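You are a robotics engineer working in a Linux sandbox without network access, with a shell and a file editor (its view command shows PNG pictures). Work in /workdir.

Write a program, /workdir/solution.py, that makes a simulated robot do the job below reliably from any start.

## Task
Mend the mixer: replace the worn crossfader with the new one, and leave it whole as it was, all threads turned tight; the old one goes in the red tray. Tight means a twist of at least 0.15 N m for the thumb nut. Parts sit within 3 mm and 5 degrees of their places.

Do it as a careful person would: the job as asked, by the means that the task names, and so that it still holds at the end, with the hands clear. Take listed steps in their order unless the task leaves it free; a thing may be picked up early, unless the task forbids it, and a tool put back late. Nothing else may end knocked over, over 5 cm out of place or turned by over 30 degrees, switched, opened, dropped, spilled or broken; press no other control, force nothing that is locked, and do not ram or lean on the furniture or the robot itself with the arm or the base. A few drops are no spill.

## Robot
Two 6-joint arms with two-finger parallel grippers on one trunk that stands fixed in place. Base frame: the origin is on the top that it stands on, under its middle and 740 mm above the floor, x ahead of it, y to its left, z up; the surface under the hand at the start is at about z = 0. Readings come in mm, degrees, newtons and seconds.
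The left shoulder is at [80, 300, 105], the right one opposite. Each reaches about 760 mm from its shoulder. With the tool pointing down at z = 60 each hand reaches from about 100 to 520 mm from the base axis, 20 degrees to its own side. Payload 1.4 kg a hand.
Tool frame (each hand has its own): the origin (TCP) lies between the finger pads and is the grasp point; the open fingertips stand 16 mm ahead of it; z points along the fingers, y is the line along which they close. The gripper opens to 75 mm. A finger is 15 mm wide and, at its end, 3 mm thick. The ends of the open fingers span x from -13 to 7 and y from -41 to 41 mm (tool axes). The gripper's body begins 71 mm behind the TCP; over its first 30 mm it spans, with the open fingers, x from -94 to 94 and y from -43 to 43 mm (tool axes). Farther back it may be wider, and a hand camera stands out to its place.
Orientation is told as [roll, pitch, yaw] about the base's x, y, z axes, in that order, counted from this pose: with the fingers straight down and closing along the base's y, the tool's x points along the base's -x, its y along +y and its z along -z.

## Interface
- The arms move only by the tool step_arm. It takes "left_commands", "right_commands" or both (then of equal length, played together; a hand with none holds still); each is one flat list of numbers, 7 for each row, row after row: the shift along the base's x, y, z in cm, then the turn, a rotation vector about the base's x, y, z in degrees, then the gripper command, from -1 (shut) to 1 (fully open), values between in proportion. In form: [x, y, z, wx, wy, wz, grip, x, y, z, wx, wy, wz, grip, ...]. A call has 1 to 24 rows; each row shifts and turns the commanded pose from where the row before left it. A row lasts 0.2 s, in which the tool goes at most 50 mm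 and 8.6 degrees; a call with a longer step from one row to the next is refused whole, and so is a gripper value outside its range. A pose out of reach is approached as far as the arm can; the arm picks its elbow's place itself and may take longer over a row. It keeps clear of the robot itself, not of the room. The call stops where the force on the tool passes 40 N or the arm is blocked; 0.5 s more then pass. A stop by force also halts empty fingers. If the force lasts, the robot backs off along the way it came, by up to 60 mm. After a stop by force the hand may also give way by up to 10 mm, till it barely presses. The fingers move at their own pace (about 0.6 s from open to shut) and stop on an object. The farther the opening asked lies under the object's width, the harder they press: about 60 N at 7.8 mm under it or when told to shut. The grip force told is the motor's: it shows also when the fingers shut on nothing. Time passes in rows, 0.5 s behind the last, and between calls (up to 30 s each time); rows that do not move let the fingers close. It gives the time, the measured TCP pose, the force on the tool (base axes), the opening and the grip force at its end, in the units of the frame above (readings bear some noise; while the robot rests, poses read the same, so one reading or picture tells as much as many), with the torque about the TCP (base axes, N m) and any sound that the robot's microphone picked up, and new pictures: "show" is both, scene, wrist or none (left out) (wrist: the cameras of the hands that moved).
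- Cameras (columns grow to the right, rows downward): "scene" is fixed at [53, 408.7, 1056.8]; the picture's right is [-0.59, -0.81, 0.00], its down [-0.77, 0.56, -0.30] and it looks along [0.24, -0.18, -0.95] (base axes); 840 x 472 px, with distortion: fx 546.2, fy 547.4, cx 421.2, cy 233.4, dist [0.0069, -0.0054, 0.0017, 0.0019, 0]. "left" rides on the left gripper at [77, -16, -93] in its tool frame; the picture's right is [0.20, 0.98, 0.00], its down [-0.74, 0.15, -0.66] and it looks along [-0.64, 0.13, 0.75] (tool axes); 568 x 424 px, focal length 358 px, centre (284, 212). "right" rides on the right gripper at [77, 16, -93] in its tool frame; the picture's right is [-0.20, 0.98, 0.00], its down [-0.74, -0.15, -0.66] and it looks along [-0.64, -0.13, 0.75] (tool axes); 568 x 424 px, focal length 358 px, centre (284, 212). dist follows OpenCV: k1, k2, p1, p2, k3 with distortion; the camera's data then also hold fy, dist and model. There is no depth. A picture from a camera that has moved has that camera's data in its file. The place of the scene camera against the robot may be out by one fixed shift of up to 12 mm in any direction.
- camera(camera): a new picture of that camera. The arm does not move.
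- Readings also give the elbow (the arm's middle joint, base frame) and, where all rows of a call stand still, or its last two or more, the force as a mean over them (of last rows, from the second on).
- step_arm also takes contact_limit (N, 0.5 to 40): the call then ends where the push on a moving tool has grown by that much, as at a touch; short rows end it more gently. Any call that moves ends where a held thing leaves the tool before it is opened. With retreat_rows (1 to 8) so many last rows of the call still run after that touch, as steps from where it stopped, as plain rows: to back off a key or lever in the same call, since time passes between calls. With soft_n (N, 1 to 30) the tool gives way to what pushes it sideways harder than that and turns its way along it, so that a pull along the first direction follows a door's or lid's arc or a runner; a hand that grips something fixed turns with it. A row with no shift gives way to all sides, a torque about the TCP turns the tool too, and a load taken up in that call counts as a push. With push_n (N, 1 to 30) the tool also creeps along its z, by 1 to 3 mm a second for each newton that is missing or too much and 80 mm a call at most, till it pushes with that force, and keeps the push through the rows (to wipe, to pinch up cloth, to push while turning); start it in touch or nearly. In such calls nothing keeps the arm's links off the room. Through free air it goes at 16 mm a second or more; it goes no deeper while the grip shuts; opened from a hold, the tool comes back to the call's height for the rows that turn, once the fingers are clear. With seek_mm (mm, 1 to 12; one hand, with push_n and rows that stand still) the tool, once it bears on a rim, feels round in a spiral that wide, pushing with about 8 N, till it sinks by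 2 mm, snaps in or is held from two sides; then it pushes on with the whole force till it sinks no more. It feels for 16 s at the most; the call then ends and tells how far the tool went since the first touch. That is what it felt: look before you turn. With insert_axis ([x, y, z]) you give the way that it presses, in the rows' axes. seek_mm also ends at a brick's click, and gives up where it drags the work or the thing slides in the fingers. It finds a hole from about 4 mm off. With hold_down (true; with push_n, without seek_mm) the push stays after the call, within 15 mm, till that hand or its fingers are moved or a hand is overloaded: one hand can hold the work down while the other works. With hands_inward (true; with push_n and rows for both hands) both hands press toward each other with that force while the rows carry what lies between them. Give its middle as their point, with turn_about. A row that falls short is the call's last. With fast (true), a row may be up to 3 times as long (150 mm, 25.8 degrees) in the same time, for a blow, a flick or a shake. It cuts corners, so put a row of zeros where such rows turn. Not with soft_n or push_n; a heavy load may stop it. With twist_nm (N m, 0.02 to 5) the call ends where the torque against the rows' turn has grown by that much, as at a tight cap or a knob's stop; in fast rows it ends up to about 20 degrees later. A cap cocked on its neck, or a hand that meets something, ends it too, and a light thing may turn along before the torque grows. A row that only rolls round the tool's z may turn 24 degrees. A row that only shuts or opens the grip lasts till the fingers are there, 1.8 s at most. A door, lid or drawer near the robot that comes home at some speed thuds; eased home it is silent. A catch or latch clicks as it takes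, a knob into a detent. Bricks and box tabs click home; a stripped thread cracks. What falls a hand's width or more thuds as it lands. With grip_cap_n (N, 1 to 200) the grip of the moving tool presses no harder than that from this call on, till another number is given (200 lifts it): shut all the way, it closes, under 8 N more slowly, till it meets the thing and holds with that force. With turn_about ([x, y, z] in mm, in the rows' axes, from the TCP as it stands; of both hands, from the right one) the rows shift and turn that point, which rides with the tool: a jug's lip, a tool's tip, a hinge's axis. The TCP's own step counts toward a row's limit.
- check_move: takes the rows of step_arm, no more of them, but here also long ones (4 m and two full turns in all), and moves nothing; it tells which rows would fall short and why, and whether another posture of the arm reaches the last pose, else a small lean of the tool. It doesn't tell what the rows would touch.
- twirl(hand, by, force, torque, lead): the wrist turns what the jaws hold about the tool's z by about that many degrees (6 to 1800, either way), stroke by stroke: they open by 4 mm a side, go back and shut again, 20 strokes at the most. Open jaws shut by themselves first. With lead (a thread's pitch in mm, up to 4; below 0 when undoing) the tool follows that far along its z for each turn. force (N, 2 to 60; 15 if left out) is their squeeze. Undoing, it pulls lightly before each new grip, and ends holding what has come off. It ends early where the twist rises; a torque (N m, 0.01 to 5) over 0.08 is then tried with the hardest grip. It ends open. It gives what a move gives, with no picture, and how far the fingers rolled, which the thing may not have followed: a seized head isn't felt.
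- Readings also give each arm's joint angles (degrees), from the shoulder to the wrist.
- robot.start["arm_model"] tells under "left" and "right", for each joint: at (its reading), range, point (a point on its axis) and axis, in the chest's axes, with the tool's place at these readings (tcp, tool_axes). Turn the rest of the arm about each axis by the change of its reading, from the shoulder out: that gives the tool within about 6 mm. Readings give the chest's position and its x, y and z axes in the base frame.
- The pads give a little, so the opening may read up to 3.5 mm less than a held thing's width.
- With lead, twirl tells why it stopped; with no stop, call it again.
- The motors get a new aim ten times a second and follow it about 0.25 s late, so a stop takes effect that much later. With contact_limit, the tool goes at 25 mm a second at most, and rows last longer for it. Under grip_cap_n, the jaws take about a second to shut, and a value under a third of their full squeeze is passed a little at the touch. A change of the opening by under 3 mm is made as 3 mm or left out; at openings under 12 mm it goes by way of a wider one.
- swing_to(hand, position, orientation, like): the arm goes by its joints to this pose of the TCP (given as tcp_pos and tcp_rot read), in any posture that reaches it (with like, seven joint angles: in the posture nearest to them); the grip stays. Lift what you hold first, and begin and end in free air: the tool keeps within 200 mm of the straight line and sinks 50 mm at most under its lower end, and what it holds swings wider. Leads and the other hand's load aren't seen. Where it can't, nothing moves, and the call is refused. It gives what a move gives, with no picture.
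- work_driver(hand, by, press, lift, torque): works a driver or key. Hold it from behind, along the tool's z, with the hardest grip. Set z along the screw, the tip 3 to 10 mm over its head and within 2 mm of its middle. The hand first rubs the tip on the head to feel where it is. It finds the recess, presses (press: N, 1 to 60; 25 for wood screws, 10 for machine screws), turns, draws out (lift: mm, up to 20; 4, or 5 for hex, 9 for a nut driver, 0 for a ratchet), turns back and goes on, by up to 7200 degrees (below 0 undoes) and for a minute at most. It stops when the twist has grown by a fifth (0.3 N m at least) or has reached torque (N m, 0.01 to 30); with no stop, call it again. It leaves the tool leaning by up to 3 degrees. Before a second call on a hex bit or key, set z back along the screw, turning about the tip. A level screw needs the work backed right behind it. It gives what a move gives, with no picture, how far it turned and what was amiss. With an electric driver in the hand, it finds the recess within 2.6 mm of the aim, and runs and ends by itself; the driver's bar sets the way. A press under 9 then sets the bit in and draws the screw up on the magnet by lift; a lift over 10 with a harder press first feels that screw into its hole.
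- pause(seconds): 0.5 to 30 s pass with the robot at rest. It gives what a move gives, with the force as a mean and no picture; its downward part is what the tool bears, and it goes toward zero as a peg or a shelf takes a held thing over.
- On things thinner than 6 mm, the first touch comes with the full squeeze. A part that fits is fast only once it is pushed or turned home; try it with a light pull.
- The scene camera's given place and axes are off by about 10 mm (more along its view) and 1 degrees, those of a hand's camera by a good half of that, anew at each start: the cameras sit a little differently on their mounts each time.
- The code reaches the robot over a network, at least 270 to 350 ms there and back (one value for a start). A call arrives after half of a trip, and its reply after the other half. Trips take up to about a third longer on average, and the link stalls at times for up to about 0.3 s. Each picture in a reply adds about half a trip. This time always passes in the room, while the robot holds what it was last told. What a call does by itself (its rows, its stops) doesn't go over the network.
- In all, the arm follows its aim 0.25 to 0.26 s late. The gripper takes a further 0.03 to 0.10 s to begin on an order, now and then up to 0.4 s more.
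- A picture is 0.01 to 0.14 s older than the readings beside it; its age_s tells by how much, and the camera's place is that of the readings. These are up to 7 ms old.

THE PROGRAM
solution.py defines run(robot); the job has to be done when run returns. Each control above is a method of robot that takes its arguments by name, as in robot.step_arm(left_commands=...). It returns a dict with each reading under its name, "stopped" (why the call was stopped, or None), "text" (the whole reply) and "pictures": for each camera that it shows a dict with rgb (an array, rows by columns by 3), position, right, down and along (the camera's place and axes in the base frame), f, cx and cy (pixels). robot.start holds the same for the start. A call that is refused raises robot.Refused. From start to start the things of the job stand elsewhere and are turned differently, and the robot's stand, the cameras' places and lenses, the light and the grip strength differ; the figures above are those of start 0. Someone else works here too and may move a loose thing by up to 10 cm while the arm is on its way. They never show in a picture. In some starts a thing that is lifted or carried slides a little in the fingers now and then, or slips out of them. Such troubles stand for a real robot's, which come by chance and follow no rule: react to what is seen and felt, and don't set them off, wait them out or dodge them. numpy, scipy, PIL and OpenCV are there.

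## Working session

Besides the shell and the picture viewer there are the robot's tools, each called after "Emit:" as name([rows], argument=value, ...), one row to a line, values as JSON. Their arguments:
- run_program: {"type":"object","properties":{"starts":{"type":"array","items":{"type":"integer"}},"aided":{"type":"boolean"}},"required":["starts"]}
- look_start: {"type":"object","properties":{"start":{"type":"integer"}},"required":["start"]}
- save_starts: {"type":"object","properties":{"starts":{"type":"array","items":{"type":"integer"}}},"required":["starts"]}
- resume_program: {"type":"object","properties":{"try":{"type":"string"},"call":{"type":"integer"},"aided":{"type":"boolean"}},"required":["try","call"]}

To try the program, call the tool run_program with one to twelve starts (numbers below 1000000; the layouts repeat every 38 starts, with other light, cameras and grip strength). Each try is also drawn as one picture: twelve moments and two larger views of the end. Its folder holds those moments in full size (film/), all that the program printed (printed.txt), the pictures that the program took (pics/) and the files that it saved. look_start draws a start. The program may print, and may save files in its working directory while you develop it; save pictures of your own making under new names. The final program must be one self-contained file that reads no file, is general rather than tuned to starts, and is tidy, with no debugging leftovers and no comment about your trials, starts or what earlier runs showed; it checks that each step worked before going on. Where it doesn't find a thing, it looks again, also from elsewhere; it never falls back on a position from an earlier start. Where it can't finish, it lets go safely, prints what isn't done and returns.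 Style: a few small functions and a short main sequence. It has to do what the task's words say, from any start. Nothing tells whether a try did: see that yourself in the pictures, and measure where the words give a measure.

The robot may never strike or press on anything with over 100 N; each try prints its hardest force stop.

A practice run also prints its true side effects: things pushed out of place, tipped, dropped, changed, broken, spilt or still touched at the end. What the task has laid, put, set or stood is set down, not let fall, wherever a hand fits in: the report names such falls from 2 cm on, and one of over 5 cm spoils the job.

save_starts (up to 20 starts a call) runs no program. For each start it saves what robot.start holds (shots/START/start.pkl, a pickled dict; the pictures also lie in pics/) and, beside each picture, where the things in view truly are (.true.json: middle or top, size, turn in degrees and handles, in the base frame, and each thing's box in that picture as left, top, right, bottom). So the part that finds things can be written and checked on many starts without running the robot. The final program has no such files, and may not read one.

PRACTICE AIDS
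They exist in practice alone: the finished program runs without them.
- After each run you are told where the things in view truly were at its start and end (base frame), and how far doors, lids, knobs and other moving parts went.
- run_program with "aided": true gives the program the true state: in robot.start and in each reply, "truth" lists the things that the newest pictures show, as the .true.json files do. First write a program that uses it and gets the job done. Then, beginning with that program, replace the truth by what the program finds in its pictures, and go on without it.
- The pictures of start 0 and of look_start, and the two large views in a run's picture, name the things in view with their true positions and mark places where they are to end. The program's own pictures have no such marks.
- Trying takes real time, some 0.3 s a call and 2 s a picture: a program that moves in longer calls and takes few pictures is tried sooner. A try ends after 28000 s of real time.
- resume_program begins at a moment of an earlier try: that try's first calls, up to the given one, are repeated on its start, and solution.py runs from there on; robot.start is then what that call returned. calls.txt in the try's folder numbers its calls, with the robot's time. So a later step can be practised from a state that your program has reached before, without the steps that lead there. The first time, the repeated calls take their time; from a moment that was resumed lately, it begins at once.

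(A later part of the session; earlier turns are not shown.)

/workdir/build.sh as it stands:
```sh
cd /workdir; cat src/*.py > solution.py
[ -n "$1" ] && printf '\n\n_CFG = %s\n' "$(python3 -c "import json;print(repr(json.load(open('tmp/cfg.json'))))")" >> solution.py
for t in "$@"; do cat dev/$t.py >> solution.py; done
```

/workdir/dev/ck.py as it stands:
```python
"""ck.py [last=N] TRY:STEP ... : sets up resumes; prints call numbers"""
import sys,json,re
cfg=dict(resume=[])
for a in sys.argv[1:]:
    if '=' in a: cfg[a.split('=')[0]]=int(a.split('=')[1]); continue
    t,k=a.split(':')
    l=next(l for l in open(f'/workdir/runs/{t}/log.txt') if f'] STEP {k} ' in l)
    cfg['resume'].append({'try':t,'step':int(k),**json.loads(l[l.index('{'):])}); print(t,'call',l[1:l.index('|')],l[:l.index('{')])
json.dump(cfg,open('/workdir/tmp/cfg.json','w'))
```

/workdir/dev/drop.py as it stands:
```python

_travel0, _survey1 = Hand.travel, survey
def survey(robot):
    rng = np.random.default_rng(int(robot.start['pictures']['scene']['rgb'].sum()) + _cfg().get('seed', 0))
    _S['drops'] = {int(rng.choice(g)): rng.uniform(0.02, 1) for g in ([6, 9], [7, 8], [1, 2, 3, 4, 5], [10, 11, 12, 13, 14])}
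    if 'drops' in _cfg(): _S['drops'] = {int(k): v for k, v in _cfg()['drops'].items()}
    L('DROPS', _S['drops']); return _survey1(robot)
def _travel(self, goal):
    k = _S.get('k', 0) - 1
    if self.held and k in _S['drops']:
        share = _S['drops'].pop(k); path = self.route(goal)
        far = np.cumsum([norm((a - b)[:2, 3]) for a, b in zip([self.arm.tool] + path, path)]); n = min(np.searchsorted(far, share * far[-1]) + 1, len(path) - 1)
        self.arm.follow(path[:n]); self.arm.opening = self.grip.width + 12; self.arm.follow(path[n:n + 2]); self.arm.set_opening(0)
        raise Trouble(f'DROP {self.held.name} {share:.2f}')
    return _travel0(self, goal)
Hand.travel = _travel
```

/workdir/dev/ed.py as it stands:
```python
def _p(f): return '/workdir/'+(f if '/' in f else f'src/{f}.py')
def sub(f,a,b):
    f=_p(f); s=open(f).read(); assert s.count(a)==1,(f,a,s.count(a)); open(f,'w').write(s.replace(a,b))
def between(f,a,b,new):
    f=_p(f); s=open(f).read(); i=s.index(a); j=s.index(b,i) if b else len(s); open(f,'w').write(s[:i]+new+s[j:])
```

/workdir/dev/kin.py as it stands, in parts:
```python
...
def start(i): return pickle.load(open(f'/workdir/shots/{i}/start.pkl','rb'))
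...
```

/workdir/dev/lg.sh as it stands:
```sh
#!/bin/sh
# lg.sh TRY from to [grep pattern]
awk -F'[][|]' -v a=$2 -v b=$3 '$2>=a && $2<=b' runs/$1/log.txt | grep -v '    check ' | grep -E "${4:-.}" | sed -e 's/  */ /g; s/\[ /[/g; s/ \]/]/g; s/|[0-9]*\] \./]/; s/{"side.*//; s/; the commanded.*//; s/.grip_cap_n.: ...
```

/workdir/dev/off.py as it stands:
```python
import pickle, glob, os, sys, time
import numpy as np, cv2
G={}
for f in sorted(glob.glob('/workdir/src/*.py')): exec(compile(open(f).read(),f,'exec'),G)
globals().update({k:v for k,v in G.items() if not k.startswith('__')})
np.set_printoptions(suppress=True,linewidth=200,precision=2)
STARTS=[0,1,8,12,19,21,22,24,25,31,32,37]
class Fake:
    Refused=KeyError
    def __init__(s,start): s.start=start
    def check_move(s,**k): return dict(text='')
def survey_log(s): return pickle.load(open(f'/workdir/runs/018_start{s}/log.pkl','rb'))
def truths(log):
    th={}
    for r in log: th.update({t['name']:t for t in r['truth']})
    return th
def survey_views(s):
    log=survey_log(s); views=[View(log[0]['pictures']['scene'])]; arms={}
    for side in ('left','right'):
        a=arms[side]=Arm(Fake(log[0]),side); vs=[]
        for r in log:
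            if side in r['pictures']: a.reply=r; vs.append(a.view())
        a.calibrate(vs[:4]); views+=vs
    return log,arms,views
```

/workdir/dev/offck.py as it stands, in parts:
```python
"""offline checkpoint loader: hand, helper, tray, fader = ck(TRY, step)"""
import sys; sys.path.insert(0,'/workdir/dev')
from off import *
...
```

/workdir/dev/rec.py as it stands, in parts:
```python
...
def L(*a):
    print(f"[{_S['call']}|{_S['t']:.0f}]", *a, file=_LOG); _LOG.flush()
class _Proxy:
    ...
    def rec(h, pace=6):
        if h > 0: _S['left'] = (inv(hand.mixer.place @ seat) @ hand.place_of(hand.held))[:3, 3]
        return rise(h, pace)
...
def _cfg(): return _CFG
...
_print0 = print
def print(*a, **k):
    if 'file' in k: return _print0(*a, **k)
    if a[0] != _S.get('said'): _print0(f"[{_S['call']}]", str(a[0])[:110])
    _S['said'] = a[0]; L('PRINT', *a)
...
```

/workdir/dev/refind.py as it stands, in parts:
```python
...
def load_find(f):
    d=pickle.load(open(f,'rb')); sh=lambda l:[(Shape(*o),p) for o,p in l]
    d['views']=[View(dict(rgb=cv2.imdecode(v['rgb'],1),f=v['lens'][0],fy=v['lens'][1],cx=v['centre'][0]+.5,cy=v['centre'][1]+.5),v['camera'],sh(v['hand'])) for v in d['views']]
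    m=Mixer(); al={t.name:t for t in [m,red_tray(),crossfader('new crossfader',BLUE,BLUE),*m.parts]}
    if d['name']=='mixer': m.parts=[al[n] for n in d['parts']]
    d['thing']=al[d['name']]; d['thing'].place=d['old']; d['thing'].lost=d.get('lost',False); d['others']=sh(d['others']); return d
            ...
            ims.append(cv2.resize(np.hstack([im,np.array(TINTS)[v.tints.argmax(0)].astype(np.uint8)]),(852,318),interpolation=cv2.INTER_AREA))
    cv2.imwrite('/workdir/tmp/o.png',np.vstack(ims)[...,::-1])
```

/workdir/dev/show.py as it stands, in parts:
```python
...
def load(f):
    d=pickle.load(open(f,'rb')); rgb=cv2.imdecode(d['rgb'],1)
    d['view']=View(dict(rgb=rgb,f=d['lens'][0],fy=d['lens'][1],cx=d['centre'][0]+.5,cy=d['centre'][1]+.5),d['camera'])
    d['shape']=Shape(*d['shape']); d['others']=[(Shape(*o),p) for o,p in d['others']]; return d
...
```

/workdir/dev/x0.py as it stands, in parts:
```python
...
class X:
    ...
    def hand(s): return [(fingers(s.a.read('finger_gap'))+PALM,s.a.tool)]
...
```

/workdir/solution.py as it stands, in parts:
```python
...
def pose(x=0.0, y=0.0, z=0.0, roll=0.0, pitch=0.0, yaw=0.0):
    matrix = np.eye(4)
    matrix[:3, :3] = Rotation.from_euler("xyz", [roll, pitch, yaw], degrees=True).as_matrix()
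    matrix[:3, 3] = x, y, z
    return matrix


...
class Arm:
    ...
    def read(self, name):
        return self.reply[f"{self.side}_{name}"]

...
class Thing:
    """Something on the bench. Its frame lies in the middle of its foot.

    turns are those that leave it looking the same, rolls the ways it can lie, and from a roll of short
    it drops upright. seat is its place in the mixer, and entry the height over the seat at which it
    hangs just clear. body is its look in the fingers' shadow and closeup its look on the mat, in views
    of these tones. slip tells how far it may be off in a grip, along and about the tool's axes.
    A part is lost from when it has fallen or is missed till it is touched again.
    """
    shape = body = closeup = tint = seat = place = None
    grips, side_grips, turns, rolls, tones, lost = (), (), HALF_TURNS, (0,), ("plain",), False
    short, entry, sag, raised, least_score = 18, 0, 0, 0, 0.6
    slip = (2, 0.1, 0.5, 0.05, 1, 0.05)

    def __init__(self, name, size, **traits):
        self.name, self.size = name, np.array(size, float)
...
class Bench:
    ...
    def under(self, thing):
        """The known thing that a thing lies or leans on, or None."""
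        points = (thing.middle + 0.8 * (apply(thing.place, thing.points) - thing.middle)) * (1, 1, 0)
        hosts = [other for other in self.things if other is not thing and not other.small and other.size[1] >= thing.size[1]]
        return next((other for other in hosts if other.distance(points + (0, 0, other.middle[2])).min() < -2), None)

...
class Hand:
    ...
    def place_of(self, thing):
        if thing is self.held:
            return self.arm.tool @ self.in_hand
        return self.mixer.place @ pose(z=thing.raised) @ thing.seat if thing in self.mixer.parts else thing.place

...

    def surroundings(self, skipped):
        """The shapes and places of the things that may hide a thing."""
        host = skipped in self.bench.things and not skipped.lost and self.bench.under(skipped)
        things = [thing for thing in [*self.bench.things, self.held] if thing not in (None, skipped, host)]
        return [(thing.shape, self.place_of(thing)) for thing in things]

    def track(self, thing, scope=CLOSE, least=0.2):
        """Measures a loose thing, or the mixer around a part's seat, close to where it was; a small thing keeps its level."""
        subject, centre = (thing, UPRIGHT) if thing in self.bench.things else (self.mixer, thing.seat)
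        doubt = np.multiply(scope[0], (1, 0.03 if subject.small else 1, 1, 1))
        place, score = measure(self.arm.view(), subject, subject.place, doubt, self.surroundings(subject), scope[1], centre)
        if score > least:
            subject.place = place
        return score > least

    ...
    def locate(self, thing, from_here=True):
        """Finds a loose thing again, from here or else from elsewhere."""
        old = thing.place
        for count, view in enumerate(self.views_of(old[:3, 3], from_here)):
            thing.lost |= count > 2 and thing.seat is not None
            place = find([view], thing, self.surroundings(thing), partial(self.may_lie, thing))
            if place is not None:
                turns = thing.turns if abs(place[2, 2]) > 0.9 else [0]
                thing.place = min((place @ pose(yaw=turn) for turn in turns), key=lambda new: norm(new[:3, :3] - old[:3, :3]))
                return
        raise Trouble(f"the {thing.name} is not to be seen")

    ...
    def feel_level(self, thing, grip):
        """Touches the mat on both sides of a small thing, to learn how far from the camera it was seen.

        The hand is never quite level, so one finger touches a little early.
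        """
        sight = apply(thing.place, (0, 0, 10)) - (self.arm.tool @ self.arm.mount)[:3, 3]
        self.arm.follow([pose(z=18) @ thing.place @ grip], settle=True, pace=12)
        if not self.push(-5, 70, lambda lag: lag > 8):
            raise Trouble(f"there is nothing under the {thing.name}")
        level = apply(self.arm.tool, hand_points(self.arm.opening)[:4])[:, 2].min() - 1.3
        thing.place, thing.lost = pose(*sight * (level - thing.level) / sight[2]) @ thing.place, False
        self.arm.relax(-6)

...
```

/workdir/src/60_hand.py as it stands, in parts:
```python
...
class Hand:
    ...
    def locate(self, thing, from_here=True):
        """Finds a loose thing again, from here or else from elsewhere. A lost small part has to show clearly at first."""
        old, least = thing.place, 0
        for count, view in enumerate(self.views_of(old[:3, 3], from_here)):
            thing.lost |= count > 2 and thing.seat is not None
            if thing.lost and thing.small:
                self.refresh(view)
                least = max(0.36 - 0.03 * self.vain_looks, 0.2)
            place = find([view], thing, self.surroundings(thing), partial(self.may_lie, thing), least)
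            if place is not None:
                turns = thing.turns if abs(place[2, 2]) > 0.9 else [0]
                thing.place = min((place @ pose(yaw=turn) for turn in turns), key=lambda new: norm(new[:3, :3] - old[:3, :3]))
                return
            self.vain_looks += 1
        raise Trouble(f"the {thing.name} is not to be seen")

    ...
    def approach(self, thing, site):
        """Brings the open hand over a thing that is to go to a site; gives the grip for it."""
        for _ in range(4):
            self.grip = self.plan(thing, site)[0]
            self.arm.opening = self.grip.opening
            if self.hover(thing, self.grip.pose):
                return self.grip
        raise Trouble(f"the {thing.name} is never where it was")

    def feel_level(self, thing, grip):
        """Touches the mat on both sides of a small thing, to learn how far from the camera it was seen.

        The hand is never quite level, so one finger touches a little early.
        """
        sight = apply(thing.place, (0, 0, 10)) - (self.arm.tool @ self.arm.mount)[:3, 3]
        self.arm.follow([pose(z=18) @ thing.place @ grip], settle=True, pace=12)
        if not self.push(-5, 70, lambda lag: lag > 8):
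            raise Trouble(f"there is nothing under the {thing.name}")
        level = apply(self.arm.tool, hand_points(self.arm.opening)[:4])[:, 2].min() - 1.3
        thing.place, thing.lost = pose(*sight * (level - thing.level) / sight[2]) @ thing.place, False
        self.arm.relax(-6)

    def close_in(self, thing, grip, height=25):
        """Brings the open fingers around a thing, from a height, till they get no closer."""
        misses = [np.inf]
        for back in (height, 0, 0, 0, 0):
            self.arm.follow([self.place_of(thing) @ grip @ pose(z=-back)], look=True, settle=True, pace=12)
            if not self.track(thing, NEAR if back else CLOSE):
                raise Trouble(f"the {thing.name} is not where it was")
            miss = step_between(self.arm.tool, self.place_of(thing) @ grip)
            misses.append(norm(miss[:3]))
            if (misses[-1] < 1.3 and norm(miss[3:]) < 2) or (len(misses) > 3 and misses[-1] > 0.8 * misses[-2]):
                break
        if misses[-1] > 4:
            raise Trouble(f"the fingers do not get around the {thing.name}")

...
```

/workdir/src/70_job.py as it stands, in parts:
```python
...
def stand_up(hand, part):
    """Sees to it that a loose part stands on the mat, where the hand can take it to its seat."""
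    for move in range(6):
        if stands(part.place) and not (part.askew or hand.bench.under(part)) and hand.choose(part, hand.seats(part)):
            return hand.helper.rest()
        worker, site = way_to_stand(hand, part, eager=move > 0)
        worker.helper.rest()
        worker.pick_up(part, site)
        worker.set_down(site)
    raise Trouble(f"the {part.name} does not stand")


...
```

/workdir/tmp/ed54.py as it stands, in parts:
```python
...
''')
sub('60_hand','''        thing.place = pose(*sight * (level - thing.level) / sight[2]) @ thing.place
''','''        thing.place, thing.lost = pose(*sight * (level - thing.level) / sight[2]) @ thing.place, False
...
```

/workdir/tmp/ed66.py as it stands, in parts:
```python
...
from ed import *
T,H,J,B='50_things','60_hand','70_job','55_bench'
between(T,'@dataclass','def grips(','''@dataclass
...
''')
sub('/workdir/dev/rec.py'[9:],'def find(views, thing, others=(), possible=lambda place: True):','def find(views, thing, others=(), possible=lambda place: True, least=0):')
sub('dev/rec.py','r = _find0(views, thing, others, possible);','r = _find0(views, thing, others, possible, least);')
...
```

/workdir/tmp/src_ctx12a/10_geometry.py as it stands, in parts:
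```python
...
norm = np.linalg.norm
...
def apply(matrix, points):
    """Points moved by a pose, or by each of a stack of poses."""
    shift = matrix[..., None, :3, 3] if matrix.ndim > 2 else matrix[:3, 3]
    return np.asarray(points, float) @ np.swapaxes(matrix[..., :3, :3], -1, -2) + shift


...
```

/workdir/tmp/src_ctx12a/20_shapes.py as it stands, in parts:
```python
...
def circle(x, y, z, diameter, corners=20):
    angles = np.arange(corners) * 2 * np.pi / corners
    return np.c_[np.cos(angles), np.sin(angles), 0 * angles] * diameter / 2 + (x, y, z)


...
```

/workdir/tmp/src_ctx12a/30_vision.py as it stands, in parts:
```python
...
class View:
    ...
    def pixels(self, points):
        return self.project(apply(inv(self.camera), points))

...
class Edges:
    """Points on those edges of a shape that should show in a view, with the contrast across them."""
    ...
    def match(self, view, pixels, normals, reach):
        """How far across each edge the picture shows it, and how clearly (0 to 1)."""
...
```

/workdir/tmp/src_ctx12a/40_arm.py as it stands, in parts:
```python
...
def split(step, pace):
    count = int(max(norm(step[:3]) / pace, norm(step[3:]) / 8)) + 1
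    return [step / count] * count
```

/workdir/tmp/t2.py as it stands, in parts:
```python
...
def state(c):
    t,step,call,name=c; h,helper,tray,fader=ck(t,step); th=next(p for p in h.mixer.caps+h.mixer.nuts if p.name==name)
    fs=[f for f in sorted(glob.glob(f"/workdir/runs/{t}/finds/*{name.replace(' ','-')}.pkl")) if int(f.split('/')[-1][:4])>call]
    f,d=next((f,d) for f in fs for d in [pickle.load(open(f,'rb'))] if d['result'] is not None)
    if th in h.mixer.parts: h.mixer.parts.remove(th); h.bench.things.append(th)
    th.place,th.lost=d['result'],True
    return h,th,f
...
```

```bash
cd /workdir && cat > tmp/ed67.py <<'E'
import sys,re; sys.path.insert(0,'/workdir/dev')
from ed import *
T,H,J,B='50_things','60_hand','70_job','55_bench'
between(H,'    def surroundings(','    def track(','''    def surroundings(self, skipped, sought=False):
        """The shapes and places of the things that may hide a thing; what it lies on only counts while it is sought."""
        host = skipped in self.bench.things and not sought and self.bench.under(skipped)
        things = [thing for thing in [*self.bench.things, self.held] if thing not in (None, skipped, host)]
        return [(thing.shape, self.place_of(thing)) for thing in things]

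''')
sub(H,'self.surroundings(thing), partial(','self.surroundings(thing, thing.lost), partial(')
sub(H,'thing.place, thing.lost = pose(*sight * (level - thing.level) / sight[2]) @ thing.place, False','thing.place = pose(*sight * (level - thing.level) / sight[2]) @ thing.place')
sub(T,'till it is touched again','till it is held again')
E
python3 tmp/ed67.py; cat >> dev/drop.py <<'E'
if _cfg().get('small'):
    _survey2, _attempt2 = survey, attempt
    def survey(robot):
        r = _survey2(robot); rng = np.random.default_rng(int(robot.start['pictures']['scene']['rgb'].sum()) + 1)
        _S['drops'] = {k: rng.uniform(0.02, 1) for k in (1, 2, 3, 4, 5, 10, 11, 12, 13, 14)}; L('DROPS', _S['drops']); return r
    def attempt(hand, step, part, *more):
        if not _attempt2(hand, step, part, *more): print('GAVE UP', part.name); hand.vain_looks = 0
        return True
E
sed -n '/def print/,/^def run/p' dev/rec.py | head -5; python3 - <<'E'
s=open('/workdir/dev/rec.py').read()
s=s.replace("""    if a[0] != _S.get('said'): _print0(f"[{_S['call']}]", str(a[0])[:110])""","""    if a[0] != _S.get('said') and not (_CFG.get('small') and 'Trouble' in a[0]): _print0(f"[{_S['call']}]", str(a[0])[:110])""")
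open('/workdir/dev/rec.py','w').write(s)
E
python3 dev/ck.py last=5 small=1 cap=3000 && sh build.sh rec drop && python3 -c "
import ast;ast.parse(open('/workdir/solution.py').read())"
```

```text
def print(*a, **k):
    if 'file' in k: return _print0(*a, **k)
    if a[0] != _S.get('said'): _print0(f"[{_S['call']}]", str(a[0])[:110])
    _S['said'] = a[0]; L('PRINT', *a)
def run(robot):
```

Emit:
run_program(starts=[10,25,32,36,37,56,58,61,64,67,7,8], aided=true)

```text
start 10: the program ran to its end; ended at 2932 s after 1034 calls; force stops 0; side effects: none; picture: runs/042_start10/film.png
truly, at the start (base frame, mm): scratch mixer middle [326.0, 89.0, 38.0], turned -136.0 degrees; face plate middle [274.0, 143.0, 69.0], turned -136.0 degrees; new crossfader middle [149.0, 12.0, 10.0], turned 25.0 degrees; thumb nut middle [303.0, 236.0, 69.0], turned -136.0 degrees; black fader cap middle [326.0, 141.0, 72.0], turned -136.0 degrees; thumb nut middle [180.0, 119.0, 69.0], turned -136.0 degrees; black fader cap middle [273.0, 91.0, 72.0], turned -136.0 degrees; red fader cap middle [252.0, 166.0, 72.0], turned -136.0 degrees; worn crossfader middle [252.0, 166.0, 54.0], turned -136.0 degrees; scrap tray top [528.0, 327.0, 4.0], turned 153.0 degrees; cable tie tub middle [424.0, -382.0, 56.0], turned -135.0 degrees; red tray middle [528.0, 327.0, 13.0], turned 153.0 degrees; jack packet middle [332.0, -460.0, 20.0], turned -128.0 degrees; contact cleaner tin middle [247.0, -544.0, 70.0], turned -135.0 degrees; leaflet middle [793.0, 195.0, 133.0], turned -129.0 degrees
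truly, at the end (base frame, mm): scratch mixer middle [326.0, 89.0, 38.0], turned -137.0 degrees; face plate middle [274.0, 144.0, 69.0], turned -137.0 degrees; new crossfader middle [151.0, -53.0, 19.0], turned 30.0 degrees; thumb nut middle [305.0, -184.0, 10.0], turned 129.0 degrees; black fader cap middle [441.0, 238.0, 9.0], turned -149.0 degrees; black fader cap middle [128.0, 54.0, 12.0], turned 72.0 degrees; worn crossfader middle [252.0, 167.0, 54.0], turned -137.0 degrees; scrap tray top [528.0, 327.0, 4.0], turned 153.0 degrees; jack packet middle [332.0, -460.0, 20.0], turned -128.0 degrees; contact cleaner tin middle [247.0, -544.0, 70.0], turned -135.0 degrees; cable tie tub middle [424.0, -382.0, 56.0], turned -135.0 degrees; red tray middle [528.0, 327.0, 13.0], turned 153.0 degrees
[332] GAVE UP
[616] GAVE UP
[836] GAVE UP
[1025] GAVE UP
[1034] The mixer is mended.

start 25: the program ran to its end; ended at 3004 s after 1373 calls; force stops 0; side effects: none; picture: runs/042_start25/film.png
truly, at the start (base frame, mm): scratch mixer middle [328.0, -227.0, 38.0], turned 132.0 degrees; face plate middle [383.0, -177.0, 69.0], turned 132.0 degrees; thumb nut middle [475.0, -208.0, 69.0], turned 132.0 degrees; black fader cap middle [380.0, -228.0, 72.0], turned 132.0 degrees; thumb nut middle [361.0, -82.0, 69.0], turned 132.0 degrees; black fader cap middle [332.0, -175.0, 72.0], turned 132.0 degrees; red fader cap middle [407.0, -155.0, 72.0], turned 132.0 degrees; worn crossfader middle [407.0, -155.0, 54.0], turned 132.0 degrees; scrap tray top [451.0, -519.0, 4.0], turned 118.0 degrees; red tray middle [451.0, -519.0, 13.0], turned 118.0 degrees; leaflet middle [269.0, -677.0, 133.0], turned 127.0 degrees
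truly, at the end (base frame, mm): scratch mixer middle [328.0, -227.0, 38.0], turned 132.0 degrees; face plate middle [383.0, -177.0, 69.0], turned 132.0 degrees; new crossfader middle [147.0, -60.0, 19.0], turned 132.0 degrees; black fader cap middle [252.0, 19.0, 9.0], turned 45.0 degrees; thumb nut middle [361.0, -82.0, 69.0], turned 132.0 degrees; black fader cap middle [113.0, -253.0, 7.0], turned 69.0 degrees; worn crossfader middle [407.0, -155.0, 54.0], turned 132.0 degrees; scrap tray top [451.0, -519.0, 4.0], turned 118.0 degrees
[398] GAVE UP
, show=show, **options)
                 ~~~~~~~~~~~~~~~~~~~^^^^^^^^^^^^^^^^^^^^^^^^^^^^^^^^^^^^^^^^^^^^^
  File "solution.py", line 1868, in g
    if _S['t'] > _S.get('cap', 1e9): raise RuntimeError('practice time cap')
                                     ^^^^^^^^^^^^^^^^^^^^^^^^^^^^^^^^^^^^^^^
RuntimeError: practice time cap

start 32: the program ran to its end; ended at 3014 s after 1149 calls; force stops 0; side effects: none; picture: runs/042_start32/film.png
truly, at the start (base frame, mm): scratch mixer middle [253.0, 168.0, 38.0], turned 177.0 degrees; face plate middle [257.0, 242.0, 69.0], turned 177.0 degrees; new crossfader middle [122.0, -106.0, 10.0], turned -63.0 degrees; thumb nut middle [345.0, 285.0, 69.0], turned 177.0 degrees; black fader cap middle [291.0, 204.0, 72.0], turned 177.0 degrees; black fader cap middle [219.0, 208.0, 72.0], turned 177.0 degrees; red fader cap middle [259.0, 274.0, 72.0], turned 177.0 degrees; worn crossfader middle [259.0, 274.0, 54.0], turned 177.0 degrees; scrap tray top [506.0, 53.0, 4.0], turned 141.0 degrees; leaflet middle [523.0, -323.0, 133.0], turned -178.0 degrees; red tray middle [506.0, 53.0, 13.0], turned 141.0 degrees
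truly, at the end (base frame, mm): scratch mixer middle [253.0, 168.0, 38.0], turned 177.0 degrees; face plate middle [258.0, 242.0, 69.0], turned 177.0 degrees; thumb nut middle [175.0, 294.0, 69.0], turned 177.0 degrees; black fader cap middle [403.0, -29.0, 9.0], turned 32.0 degrees; worn crossfader middle [259.0, 274.0, 54.0], turned 177.0 degrees; scrap tray top [506.0, 53.0, 4.0], turned 141.0 degrees; leaflet middle [523.0, -323.0, 133.0], turned -178.0 degrees
[351] GAVE UP
, show=show, **options)
                 ~~~~~~~~~~~~~~~~~~~^^^^^^^^^^^^^^^^^^^^^^^^^^^^^^^^^^^^^^^^^^^^^
  File "solution.py", line 1868, in g
    if _S['t'] > _S.get('cap', 1e9): raise RuntimeError('practice time cap')
                                     ^^^^^^^^^^^^^^^^^^^^^^^^^^^^^^^^^^^^^^^
RuntimeError: practice time cap

start 36: the program ran to its end; ended at 1724 s after 618 calls; force stops 0; side effects: none; picture: runs/042_start36/film.png
truly, at the start (base frame, mm): scratch mixer middle [428.0, 93.0, 38.0], turned -133.0 degrees; face plate middle [374.0, 144.0, 69.0], turned -133.0 degrees; new crossfader middle [259.0, -40.0, 10.0], turned 48.0 degrees; thumb nut middle [398.0, 239.0, 69.0], turned -133.0 degrees; black fader cap middle [425.0, 145.0, 72.0], turned -133.0 degrees; thumb nut middle [281.0, 115.0, 69.0], turned -133.0 degrees; black fader cap middle [376.0, 93.0, 72.0], turned -133.0 degrees; red fader cap middle [350.0, 166.0, 72.0], turned -133.0 degrees; worn crossfader middle [350.0, 166.0, 54.0], turned -133.0 degrees; cable tie tub middle [460.0, -346.0, 56.0], turned -135.0 degrees; jack packet middle [368.0, -424.0, 20.0], turned -128.0 degrees; red tray middle [500.0, 425.0, 13.0], turned -145.0 degrees; leaflet middle [769.0, 273.0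, 133.0], turned -115.0 degrees
truly, at the end (base frame, mm): scratch mixer middle [428.0, 93.0, 38.0], turned -133.0 degrees; face plate middle [373.0, 144.0, 69.0], turned -133.0 degrees; new crossfader middle [344.0, 338.0, 19.0], turned 30.0 degrees; thumb nut middle [354.0, 398.0, 8.0], turned 46.0 degrees; black fader cap middle [261.0, 240.0, 9.0], turned -46.0 degrees; thumb nut middle [78.0, 86.0, 8.0], turned -49.0 degrees; black fader cap middle [254.0, 292.0, 9.0], turned 150.0 degrees; red fader cap middle [281.0, 378.0, 9.0], turned 122.0 degrees; worn crossfader middle [350.0, 166.0, 54.0], turned -133.0 degrees; scrap tray top [500.0, 425.0, 4.0], turned -145.0 degrees; contact cleaner tin middle [283.0, -509.0, 70.0], turned -135.0 degrees; jack packet middle [368.0, -424.0, 20.0], turned -128.0 degrees; cable tie tub middle [460.0, -346.0, 56.0], turned -135.0 degrees; red tray middle [500.0, 425.0, 13.0], turned -145.0 degrees
[615] GAVE UP
[618] The mixer is mended.

start 37: the program ran to its end; ended at 2388 s after 656 calls; force stops 0; side effects: none; picture: runs/042_start37/film.png
truly, at the start (base frame, mm): scratch mixer middle [368.0, -209.0, 38.0], turned 128.0 degrees; face plate middle [427.0, -163.0, 69.0], turned 128.0 degrees; new crossfader middle [-9.0, -195.0, 10.0], turned -117.0 degrees; thumb nut middle [516.0, -202.0, 69.0], turned 128.0 degrees; black fader cap middle [420.0, -214.0, 72.0], turned 128.0 degrees; thumb nut middle [412.0, -67.0, 69.0], turned 128.0 degrees; black fader cap middle [376.0, -157.0, 72.0], turned 128.0 degrees; red fader cap middle [452.0, -144.0, 72.0], turned 128.0 degrees; worn crossfader middle [452.0, -144.0, 54.0], turned 128.0 degrees; scrap tray top [417.0, -571.0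, 4.0], turned 157.0 degrees; red tray middle [417.0, -571.0, 13.0], turned 157.0 degrees
truly, at the end (base frame, mm): 
[510] GAVE UP
[654] GAVE UP
[656] The mixer is mended.

start 56: the program ran to its end; ended at 2995 s after 920 calls; force stops 0; side effects: none; picture: runs/042_start56/film.png
truly, at the start (base frame, mm): scratch mixer middle [375.0, 155.0, 38.0], turned -132.0 degrees; face plate middle [319.0, 205.0, 69.0], turned -132.0 degrees; new crossfader middle [257.0, -6.0, 10.0], turned -52.0 degrees; thumb nut middle [341.0, 300.0, 69.0], turned -132.0 degrees; black fader cap middle [371.0, 207.0, 72.0], turned -132.0 degrees; thumb nut middle [227.0, 173.0, 69.0], turned -132.0 degrees; black fader cap middle [323.0, 154.0, 72.0], turned -132.0 degrees; red fader cap middle [295.0, 227.0, 72.0], turned -132.0 degrees; scrap tray top [408.0, 439.0, 4.0], turned -137.0 degrees; cable tie tub middle [460.0, -346.0, 56.0], turned -135.0 degrees; jack packet middle [368.0, -424.0, 20.0], turned -128.0 degrees; red tray middle [408.0, 439.0, 13.0], turned -137.0 degrees; contact cleaner tin middle [283.0, -509.0, 70.0], turned -135.0 degrees; leaflet middle [784.0, 261.0, 133.0], turned -130.0 degrees
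truly, at the end (base frame, mm): scratch mixer middle [375.0, 155.0, 38.0], turned -132.0 degrees; face plate middle [320.0, 205.0, 69.0], turned -132.0 degrees; new crossfader middle [288.0, 398.0, 19.0], turned 133.0 degrees; thumb nut middle [202.0, 145.0, 12.0], turned 59.0 degrees; black fader cap middle [459.0, 329.0, 9.0], turned -15.0 degrees; thumb nut middle [276.0, 465.0, 8.0], turned 23.0 degrees; black fader cap middle [168.0, 248.0, 12.0], turned 34.0 degrees; worn crossfader middle [295.0, 226.0, 54.0], turned -132.0 degrees; scrap tray top [408.0, 439.0, 4.0], turned -137.0 degrees; contact cleaner tin middle [283.0, -509.0, 70.0], turned -135.0 degrees; jack packet middle [368.0, -424.0, 20.0], turned -128.0 degrees; cable tie tub middle [460.0, -346.0, 56.0], turned -135.0 degrees; red tray middle [408.0, 439.0, 13.0], turned -137.0 degrees
[316] GAVE UP
[723] GAVE UP
[920] The mixer is mended.

start 58: the program ran to its end; ended at 1200 s after 399 calls; force stops 0; side effects: none; picture: runs/042_start58/film.png
truly, at the start (base frame, mm): scratch mixer middle [402.0, 48.0, 38.0], turned -129.0 degrees; face plate middle [344.0, 96.0, 69.0], turned -129.0 degrees; thumb nut middle [361.0, 191.0, 69.0], turned -129.0 degrees; black fader cap middle [395.0, 100.0, 72.0], turned -129.0 degrees; thumb nut middle [254.0, 59.0, 69.0], turned -129.0 degrees; black fader cap middle [350.0, 44.0, 72.0], turned -129.0 degrees; red fader cap middle [319.0, 116.0, 72.0], turned -129.0 degrees; worn crossfader middle [319.0, 116.0, 54.0], turned -129.0 degrees; scrap tray top [445.0, 418.0, 4.0], turned -134.0 degrees; cable tie tub middle [460.0, -346.0, 56.0], turned -135.0 degrees; jack packet middle [368.0, -424.0, 20.0], turned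 -128.0 degrees; red tray middle [445.0, 418.0, 13.0], turned -134.0 degrees; contact cleaner tin middle [283.0, -509.0, 70.0], turned -135.0 degrees; leaflet middle [760.0, 261.0, 133.0], turned -132.0 degrees
truly, at the end (base frame, mm): scratch mixer middle [402.0, 48.0, 38.0], turned -129.0 degrees; face plate middle [344.0, 96.0, 69.0], turned -129.0 degrees; new crossfader middle [300.0, 323.0, 19.0], turned 29.0 degrees; thumb nut middle [612.0, 290.0, 8.0], turned 62.0 degrees; black fader cap middle [256.0, 217.0, 9.0], turned 135.0 degrees; thumb nut middle [308.0, 217.0, 8.0], turned 5.0 degrees; black fader cap middle [222.0, 158.0, 9.0], turned 58.0 degrees; red fader cap middle [199.0, 93.0, 9.0], turned -179.0 degrees; worn crossfader middle [319.0, 116.0, 54.0], turned -129.0 degrees; scrap tray top [445.0, 418.0, 4.0], turned -134.0 degrees; contact cleaner tin middle [283.0, -509.0, 70.0], turned -135.0 degrees; jack packet middle [368.0, -424.0, 20.0], turned -128.0 degrees; cable tie tub middle [460.0, -346.0, 56.0], turned -135.0 degrees; red tray middle [445.0, 418.0, 13.0], turned -134.0 degrees
[399] The mixer is mended.

start 61: the program ran to its end; ended at 1944 s after 671 calls; force stops 0; side effects: none; picture: runs/042_start61/film.png
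truly, at the start (base frame, mm): scratch mixer middle [468.0, 77.0, 38.0], turned -143.0 degrees; face plate middle [423.0, 137.0, 69.0], turned -143.0 degrees; new crossfader middle [262.0, -43.0, 10.0], turned 103.0 degrees; thumb nut middle [463.0, 225.0, 69.0], turned -143.0 degrees; black fader cap middle [474.0, 129.0, 72.0], turned -143.0 degrees; thumb nut middle [327.0, 123.0, 69.0], turned -143.0 degrees; black fader cap middle [417.0, 85.0, 72.0], turned -143.0 degrees; red fader cap middle [404.0, 162.0, 72.0], turned -143.0 degrees; worn crossfader middle [404.0, 162.0, 54.0], turned -143.0 degrees; scrap tray top [371.0, 362.0, 4.0], turned -126.0 degrees; cable tie tub middle [460.0, -346.0, 56.0], turned -135.0 degrees; red tray middle [371.0, 362.0, 13.0], turned -126.0 degrees; jack packet middle [368.0, -424.0, 20.0], turned -128.0 degrees
truly, at the end (base frame, mm): scratch mixer middle [468.0, 77.0, 38.0], turned -143.0 degrees; face plate middle [423.0, 137.0, 69.0], turned -143.0 degrees; new crossfader middle [157.0, 118.0, 19.0], turned -27.0 degrees; thumb nut middle [241.0, 232.0, 8.0], turned 108.0 degrees; black fader cap middle [237.0, 273.0, 9.0], turned -144.0 degrees; black fader cap middle [128.0, 292.0, 7.0], turned -16.0 degrees; red fader cap middle [132.0, 56.0, 9.0], turned -120.0 degrees; worn crossfader middle [404.0, 162.0, 54.0], turned -143.0 degrees; scrap tray top [371.0, 362.0, 4.0], turned -126.0 degrees; red tray middle [371.0, 362.0, 13.0], turned -126.0 degrees; contact cleaner tin middle [283.0, -509.0, 70.0], turned -135.0 degrees; jack packet middle [368.0, -424.0, 20.0], turned -128.0 degrees; cable tie tub middle [460.0, -346.0, 56.0], turned -135.0 degrees
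[671] The mixer is mended.

start 64: the program ran to its end; ended at 3005 s after 1153 calls; force stops 0; side effects: none; picture: runs/042_start64/film.png
truly, at the start (base frame, mm): scratch mixer middle [319.0, 99.0, 38.0], turned -149.0 degrees; face plate middle [280.0, 163.0, 69.0], turned -149.0 degrees; new crossfader middle [79.0, -78.0, 10.0], turned -152.0 degrees; thumb nut middle [328.0, 247.0, 69.0], turned -149.0 degrees; black fader cap middle [330.0, 150.0, 72.0], turned -149.0 degrees; thumb nut middle [183.0, 158.0, 69.0], turned -149.0 degrees; black fader cap middle [268.0, 112.0, 72.0], turned -149.0 degrees; red fader cap middle [263.0, 190.0, 72.0], turned -149.0 degrees; worn crossfader middle [263.0, 190.0, 54.0], turned -149.0 degrees; scrap tray top [461.0, 357.0, 4.0], turned -152.0 degrees; cable tie tub middle [389.0, -417.0, 56.0], turned -135.0 degrees; red tray middle [461.0, 357.0, 13.0], turned -152.0 degrees; jack packet middle [297.0, -495.0, 20.0], turned -128.0 degrees; contact cleaner tin middle [212.0, -580.0, 70.0], turned -135.0 degrees; leaflet middle [726.0, 46.0, 133.0], turned -136.0 degrees
truly, at the end (base frame, mm): 
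[1115] GAVE UP
, show=show, **options)
                 ~~~~~~~~~~~~~~~~~~~^^^^^^^^^^^^^^^^^^^^^^^^^^^^^^^^^^^^^^^^^^^^^
  File "solution.py", line 1868, in g
    if _S['t'] > _S.get('cap', 1e9): raise RuntimeError('practice time cap')
                                     ^^^^^^^^^^^^^^^^^^^^^^^^^^^^^^^^^^^^^^^
RuntimeError: practice time cap

start 67: the program ran to its end; ended at 912 s after 311 calls; force stops 0; side effects: none; picture: runs/042_start67/film.png
truly, at the start (base frame, mm): scratch mixer middle [372.0, 72.0, 38.0], turned -144.0 degrees; face plate middle [328.0, 133.0, 69.0], turned -144.0 degrees; new crossfader middle [196.0, 222.0, 10.0], turned 58.0 degrees; thumb nut middle [369.0, 221.0, 69.0], turned -144.0 degrees; black fader cap middle [379.0, 124.0, 72.0], turned -144.0 degrees; thumb nut middle [232.0, 120.0, 69.0], turned -144.0 degrees; black fader cap middle [321.0, 81.0, 72.0], turned -144.0 degrees; red fader cap middle [309.0, 158.0, 72.0], turned -144.0 degrees; worn crossfader middle [309.0, 158.0, 54.0], turned -144.0 degrees; scrap tray top [476.0, 364.0, 4.0], turned -65.0 degrees; cable tie tub middle [460.0, -346.0, 56.0], turned -135.0 degrees; red tray middle [476.0, 364.0, 13.0], turned -65.0 degrees; jack packet middle [368.0, -424.0, 20.0], turned -128.0 degrees; contact cleaner tin middle [283.0, -509.0, 70.0], turned -135.0 degrees; leaflet middle [851.0, 256.0, 133.0], turned -122.0 degrees
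truly, at the end (base frame, mm): scratch mixer middle [372.0, 75.0, 38.0], turned -144.0 degrees; face plate middle [328.0, 135.0, 69.0], turned -144.0 degrees; new crossfader middle [193.0, 1.0, 19.0], turned 27.0 degrees; thumb nut middle [369.0, 223.0, 69.0], turned -144.0 degrees; black fader cap middle [172.0, 80.0, 9.0], turned 117.0 degrees; thumb nut middle [231.0, 123.0, 69.0], turned -144.0 degrees; black fader cap middle [401.0, -181.0, 12.0], turned 59.0 degrees; red fader cap middle [124.0, 417.0, 7.0], turned -144.0 degrees; worn crossfader middle [309.0, 161.0, 54.0], turned -144.0 degrees; jack packet middle [368.0, -424.0, 20.0], turned -128.0 degrees; cable tie tub middle [460.0, -346.0, 56.0], turned -135.0 degrees; contact cleaner tin middle [283.0, -509.0, 70.0], turned -135.0 degrees; red tray middle [476.0, 364.0, 13.0], turned -65.0 degrees
[292] GAVE UP
  File "solution.py", line 1530, in stand_up
    if stands(part.place) and not (part.askew or hand.bench.under(part)) and hand.choose(part, hand.seats(part)):
       ~~~~~~^^^^^^^^^^^^
  File "solution.py", line 698, in stands
    return place[2, 2] > 0.75
           ~~~~~^^^^^^
TypeError: 'NoneType' object is not subscriptable

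start 7: the program ran to its end; ended at 2027 s after 670 calls; force stops 0; side effects: none; picture: runs/042_start7/film.png
truly, at the start (base frame, mm): scratch mixer middle [354.0, 209.0, 38.0], turned -128.0 degrees; face plate middle [294.0, 254.0, 69.0], turned -128.0 degrees; thumb nut middle [309.0, 350.0, 69.0], turned -128.0 degrees; black fader cap middle [346.0, 260.0, 72.0], turned -128.0 degrees; thumb nut middle [205.0, 216.0, 69.0], turned -128.0 degrees; black fader cap middle [302.0, 203.0, 72.0], turned -128.0 degrees; red fader cap middle [269.0, 274.0, 72.0], turned -128.0 degrees; scrap tray top [505.0, 391.0, 4.0], turned -150.0 degrees; cable tie tub middle [460.0, -346.0, 56.0], turned -135.0 degrees; jack packet middle [368.0, -424.0, 20.0], turned -128.0 degrees; red tray middle [505.0, 391.0, 13.0], turned -150.0 degrees; contact cleaner tin middle [283.0, -509.0, 70.0], turned -135.0 degrees; leaflet middle [793.0, 199.0, 133.0], turned -147.0 degrees
truly, at the end (base frame, mm): scratch mixer middle [354.0, 207.0, 38.0], turned -127.0 degrees; face plate middle [294.0, 252.0, 69.0], turned -127.0 degrees; new crossfader middle [346.0, 486.0, 19.0], turned 131.0 degrees; thumb nut middle [386.0, 175.0, 69.0], turned -131.0 degrees; black fader cap middle [399.0, 518.0, 9.0], turned 120.0 degrees; thumb nut middle [381.0, 431.0, 8.0], turned 94.0 degrees; black fader cap middle [100.0, -78.0, 9.0], turned 103.0 degrees; red fader cap middle [292.0, 477.0, 9.0], turned -47.0 degrees; worn crossfader middle [268.0, 271.0, 54.0], turned -127.0 degrees; scrap tray top [505.0, 391.0, 4.0], turned -150.0 degrees; contact cleaner tin middle [283.0, -509.0, 70.0], turned -135.0 degrees; jack packet middle [368.0, -424.0, 20.0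], turned -128.0 degrees; cable tie tub middle [460.0, -346.0, 56.0], turned -135.0 degrees; red tray middle [505.0, 391.0, 13.0], turned -150.0 degrees
[603] GAVE UP
[670] The mixer is mended.

start 8: the program ran to its end; ended at 3006 s after 742 calls; force stops 0; side effects: none; picture: runs/042_start8/film.png
truly, at the start (base frame, mm): scratch mixer middle [378.0, -279.0, 38.0], turned -40.0 degrees; face plate middle [329.0, -336.0, 69.0], turned -40.0 degrees; new crossfader middle [625.0, -299.0, 10.0], turned 101.0 degrees; thumb nut middle [234.0, -317.0, 69.0], turned -40.0 degrees; black fader cap middle [326.0, -285.0, 72.0], turned -40.0 degrees; thumb nut middle [364.0, -427.0, 69.0], turned -40.0 degrees; black fader cap middle [381.0, -331.0, 72.0], turned -40.0 degrees; red fader cap middle [309.0, -361.0, 72.0], turned -40.0 degrees; worn crossfader middle [309.0, -361.0, 54.0], turned -40.0 degrees; scrap tray top [161.0, -120.0, 4.0], turned -20.0 degrees; red tray middle [161.0, -120.0, 13.0], turned -20.0 degrees; leaflet middle [440.0, 224.0, 133.0], turned -56.0 degrees; gaffer roll middle [64.0, 700.0, 24.0], turned -45.0 degrees
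truly, at the end (base frame, mm): scratch mixer middle [378.0, -280.0, 38.0], turned -40.0 degrees; face plate middle [330.0, -337.0, 69.0], turned -40.0 degrees; new crossfader middle [342.0, -52.0, 19.0], turned 42.0 degrees; thumb nut middle [451.0, -383.0, 8.0], turned -150.0 degrees; black fader cap middle [441.0, -178.0, 68.0], turned -41.0 degrees; thumb nut middle [846.0, -553.0, 8.0], turned 119.0 degrees; black fader cap middle [323.0, -505.0, 9.0], turned -117.0 degrees; red fader cap middle [261.0, -389.0, 9.0], turned 53.0 degrees; worn crossfader middle [309.0, -362.0, 54.0], turned -40.0 degrees; scrap tray top [161.0, -120.0, 4.0], turned -20.0 degrees; red tray middle [161.0, -120.0, 13.0], turned -20.0 degrees; leaflet middle [440.0, 224.0, 133.0], turned -56.0 degrees; gaffer roll middle [64.0, 700.0, 24.0], turned -45.0 degrees
[180] GAVE UP
[260] GAVE UP
[589] GAVE UP
elf.commands(steps))["text"]
                               ~~~~~~~~~~~~~~~~~~~~~^^^^^^^^^^^^^^^^^^^^^^^^
  File "solution.py", line 1868, in g
    if _S['t'] > _S.get('cap', 1e9): raise RuntimeError('practice time cap')
                                     ^^^^^^^^^^^^^^^^^^^^^^^^^^^^^^^^^^^^^^^
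RuntimeError: practice time cap
```

```bash
cd /workdir && cat > dev/drops.py <<'E'
"""drops.py GLOB : per drop: call, time to the next step, troubles"""
import sys,re,glob
for t in sorted(glob.glob(f'/workdir/runs/{sys.argv[1]}')):
    cur=None; out=[]
    for l in open(t+'/log.txt'):
        m=re.match(r'\[(\d+)\|(\d+)\] (STEP|PRINT|END)(.*)',l)
        if not m: continue
        c,tt,k,r=int(m[1]),int(m[2]),m[3],m[4]
        if k=='PRINT' and 'DROP' in r: cur=[c,tt,r.split('DROP ')[1][:-6],[]]
        elif k=='PRINT' and cur:
            w=next((v for a,v in (('no way','W'),('not to be seen','S'),('missed','M'),('get around','A'),('never where','N'),('not where','T'),('does not stand','D'),('GAVE','X'),('nothing under','U'),('force','F'),('blocked','B'),('reach','R'),('body','Y'),('mended','')) if a in r),'?'); cur[3].append(w)
        elif cur: out.append(f"{cur[2].replace('left ','l').replace('right ','r')}@{cur[0]} {tt-cur[1]}s {''.join(cur[3])}"); cur=None
    print(t[-2:],' | '.join(out))
E
python3 dev/drops.py '042_*'; W=130 sh dev/lg.sh 042_start67 270 312 'PRINT|STEP|locate|plan' | tail -12
```

```text
10 lcap@126 80s  | rcap@185 572s SSSX | red cap@347 449s WWWWWX | lnut@673 539s SSSX | rnut@895 397s RSSX
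25 lcap@63 92s  | rcap@121 1074s MWWWSX | red cap@415 358s N | lnut@626 917s S
32 lcap@112 957s WWWSSWWX | rcap@368 106s  | red cap@427 10s  | lnut@489 1281s SWNWN
36 lcap@96 77s  | rcap@152 195s ? | red cap@258 90s  | lnut@356 13s  | rnut@421 534s NWNWWX
37 lcap@66 96s  | rcap@125 348s W | red cap@235 277s W | lnut@385 526s BBBX | rnut@563 400s MMTMWX
56 lcap@64 13s  | rcap@90 929s SSSSX | red cap@337 179s  | lnut@469 809s WWWWNX | rnut@775 339s M
58 lcap@68 158s  | rcap@162 91s  | red cap@222 10s  | lnut@281 44s  | rnut@348 190s N
61 lcap@132 576s WNW | rcap@361 209s S | red cap@437 227s  | lnut@598 10s  | rnut@660 27s 
64 lcap@135 354s  | rcap@289 479s NW | red cap@495 518s R | lnut@813 777s WNNNNX
67 lcap@91 89s  | rcap@154 492s WWWTBX | red cap@308 3s 
t7 lcap@74 530s N | rcap@293 183s W | red cap@390 10s  | lnut@449 509s SSSX | rnut@655 52s 
t8 lcap@88 378s WWWWWX | rcap@200 11s  | red cap@229 142s WWWWWX | lnut@313 1183s WWSWWSX | rnut@647 426s SS
[270|805] PRINT Trouble: the right cap is not where it was.
[275|815] locate right cap at [440. -394.2 10.9] up [0. -1. 0.] hd -126 truth []
[283|815] plan right cap w23.003967270497007 lean0 to [129. 40. 7.] roll 90->-22
[285|856] PRINT Trouble: stopped in row 22 (right hand): the arm was blocked (forearm on something outside)
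[292|871] locate right cap at [462.1 -412.7 12.9] up [-0. -1. -0.] hd -135 truth []
[292|871] PRINT GAVE UP right cap
[292|871] STEP 3 pull_off red cap 
[294|871] plan red cap w13.5 lean0 to [280. 280. 0.] roll 22->-30
[304|903] plan red cap w13.5 lean0 to [260. 260. 0.] roll 16->-47
[308|909] PRINT Trouble: DROP red cap 0.04.
```

```bash
cd /workdir && cat > dev/crops.py <<'E'
"""crops.py TRY:from-to ... : one row of crops per argument around the results of finds"""
import sys; sys.path.insert(0,'/workdir/dev')
from refind import *
rows=[]; N=10; S=128
for a in sys.argv[1:]:
    t,r=a.split(':'); lo,hi=map(int,r.split('-')); ims=[]
    fs=[f for f in sorted(glob.glob(f'/workdir/runs/{t}/finds/*')) if lo<=int(f.split('/')[-1][:4])<=hi and 'mixer' not in f and pickle.load(open(f,'rb'))['result'] is not None]
    for f in fs[:N]:
        d=load_find(f); v=d['views'][0]; p=d['result']; im=np.clip(255*(v.rgb/255)**.6,0,255).astype(np.uint8); th=d['thing']; th.place=p; c=th.middle; u=v.pixels(c); h=int(358*45/norm(c-v.camera[:3,3]))
        im=cv2.resize(cv2.getRectSubPix(im,(2*h,2*h),tuple(u.tolist())),(S,S),interpolation=cv2.INTER_AREA)
        for q in v.pixels(apply(p,Edges(v,th.closeup or th.shape,p,v.hand,30).points))[::2]: cv2.circle(im,tuple(((q-u+h)*S/2/h).round().astype(int).tolist()),0,(255,255,0),-1)
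        im=np.vstack([im,np.zeros((13,S,3),np.uint8)]); cv2.putText(im,f"{t[9:]}:{f.split('/')[-1][1:4]} {p[2,2]:.0f}",(1,10),0,.36,(255,0,255),1); cv2.putText(im,"%.0f %.0f %.0f"%tuple(c),(1,S+10),0,.36,(0,255,255),1); ims.append(im)
    if ims: rows.append(np.hstack(ims+[ims[0]*0]*(N-len(ims))))
cv2.imwrite('/workdir/tmp/o.png',np.vstack(rows)[...,::-1])
E
python3 dev/crops.py 042_start10:347-616 042_start25:121-398 042_start32:112-351 042_start36:421-615 042_start37:385-510 042_start37:563-654 042_start56:469-723 042_start64:813-1115 042_start8:88-260
```

```text
(no output)
```

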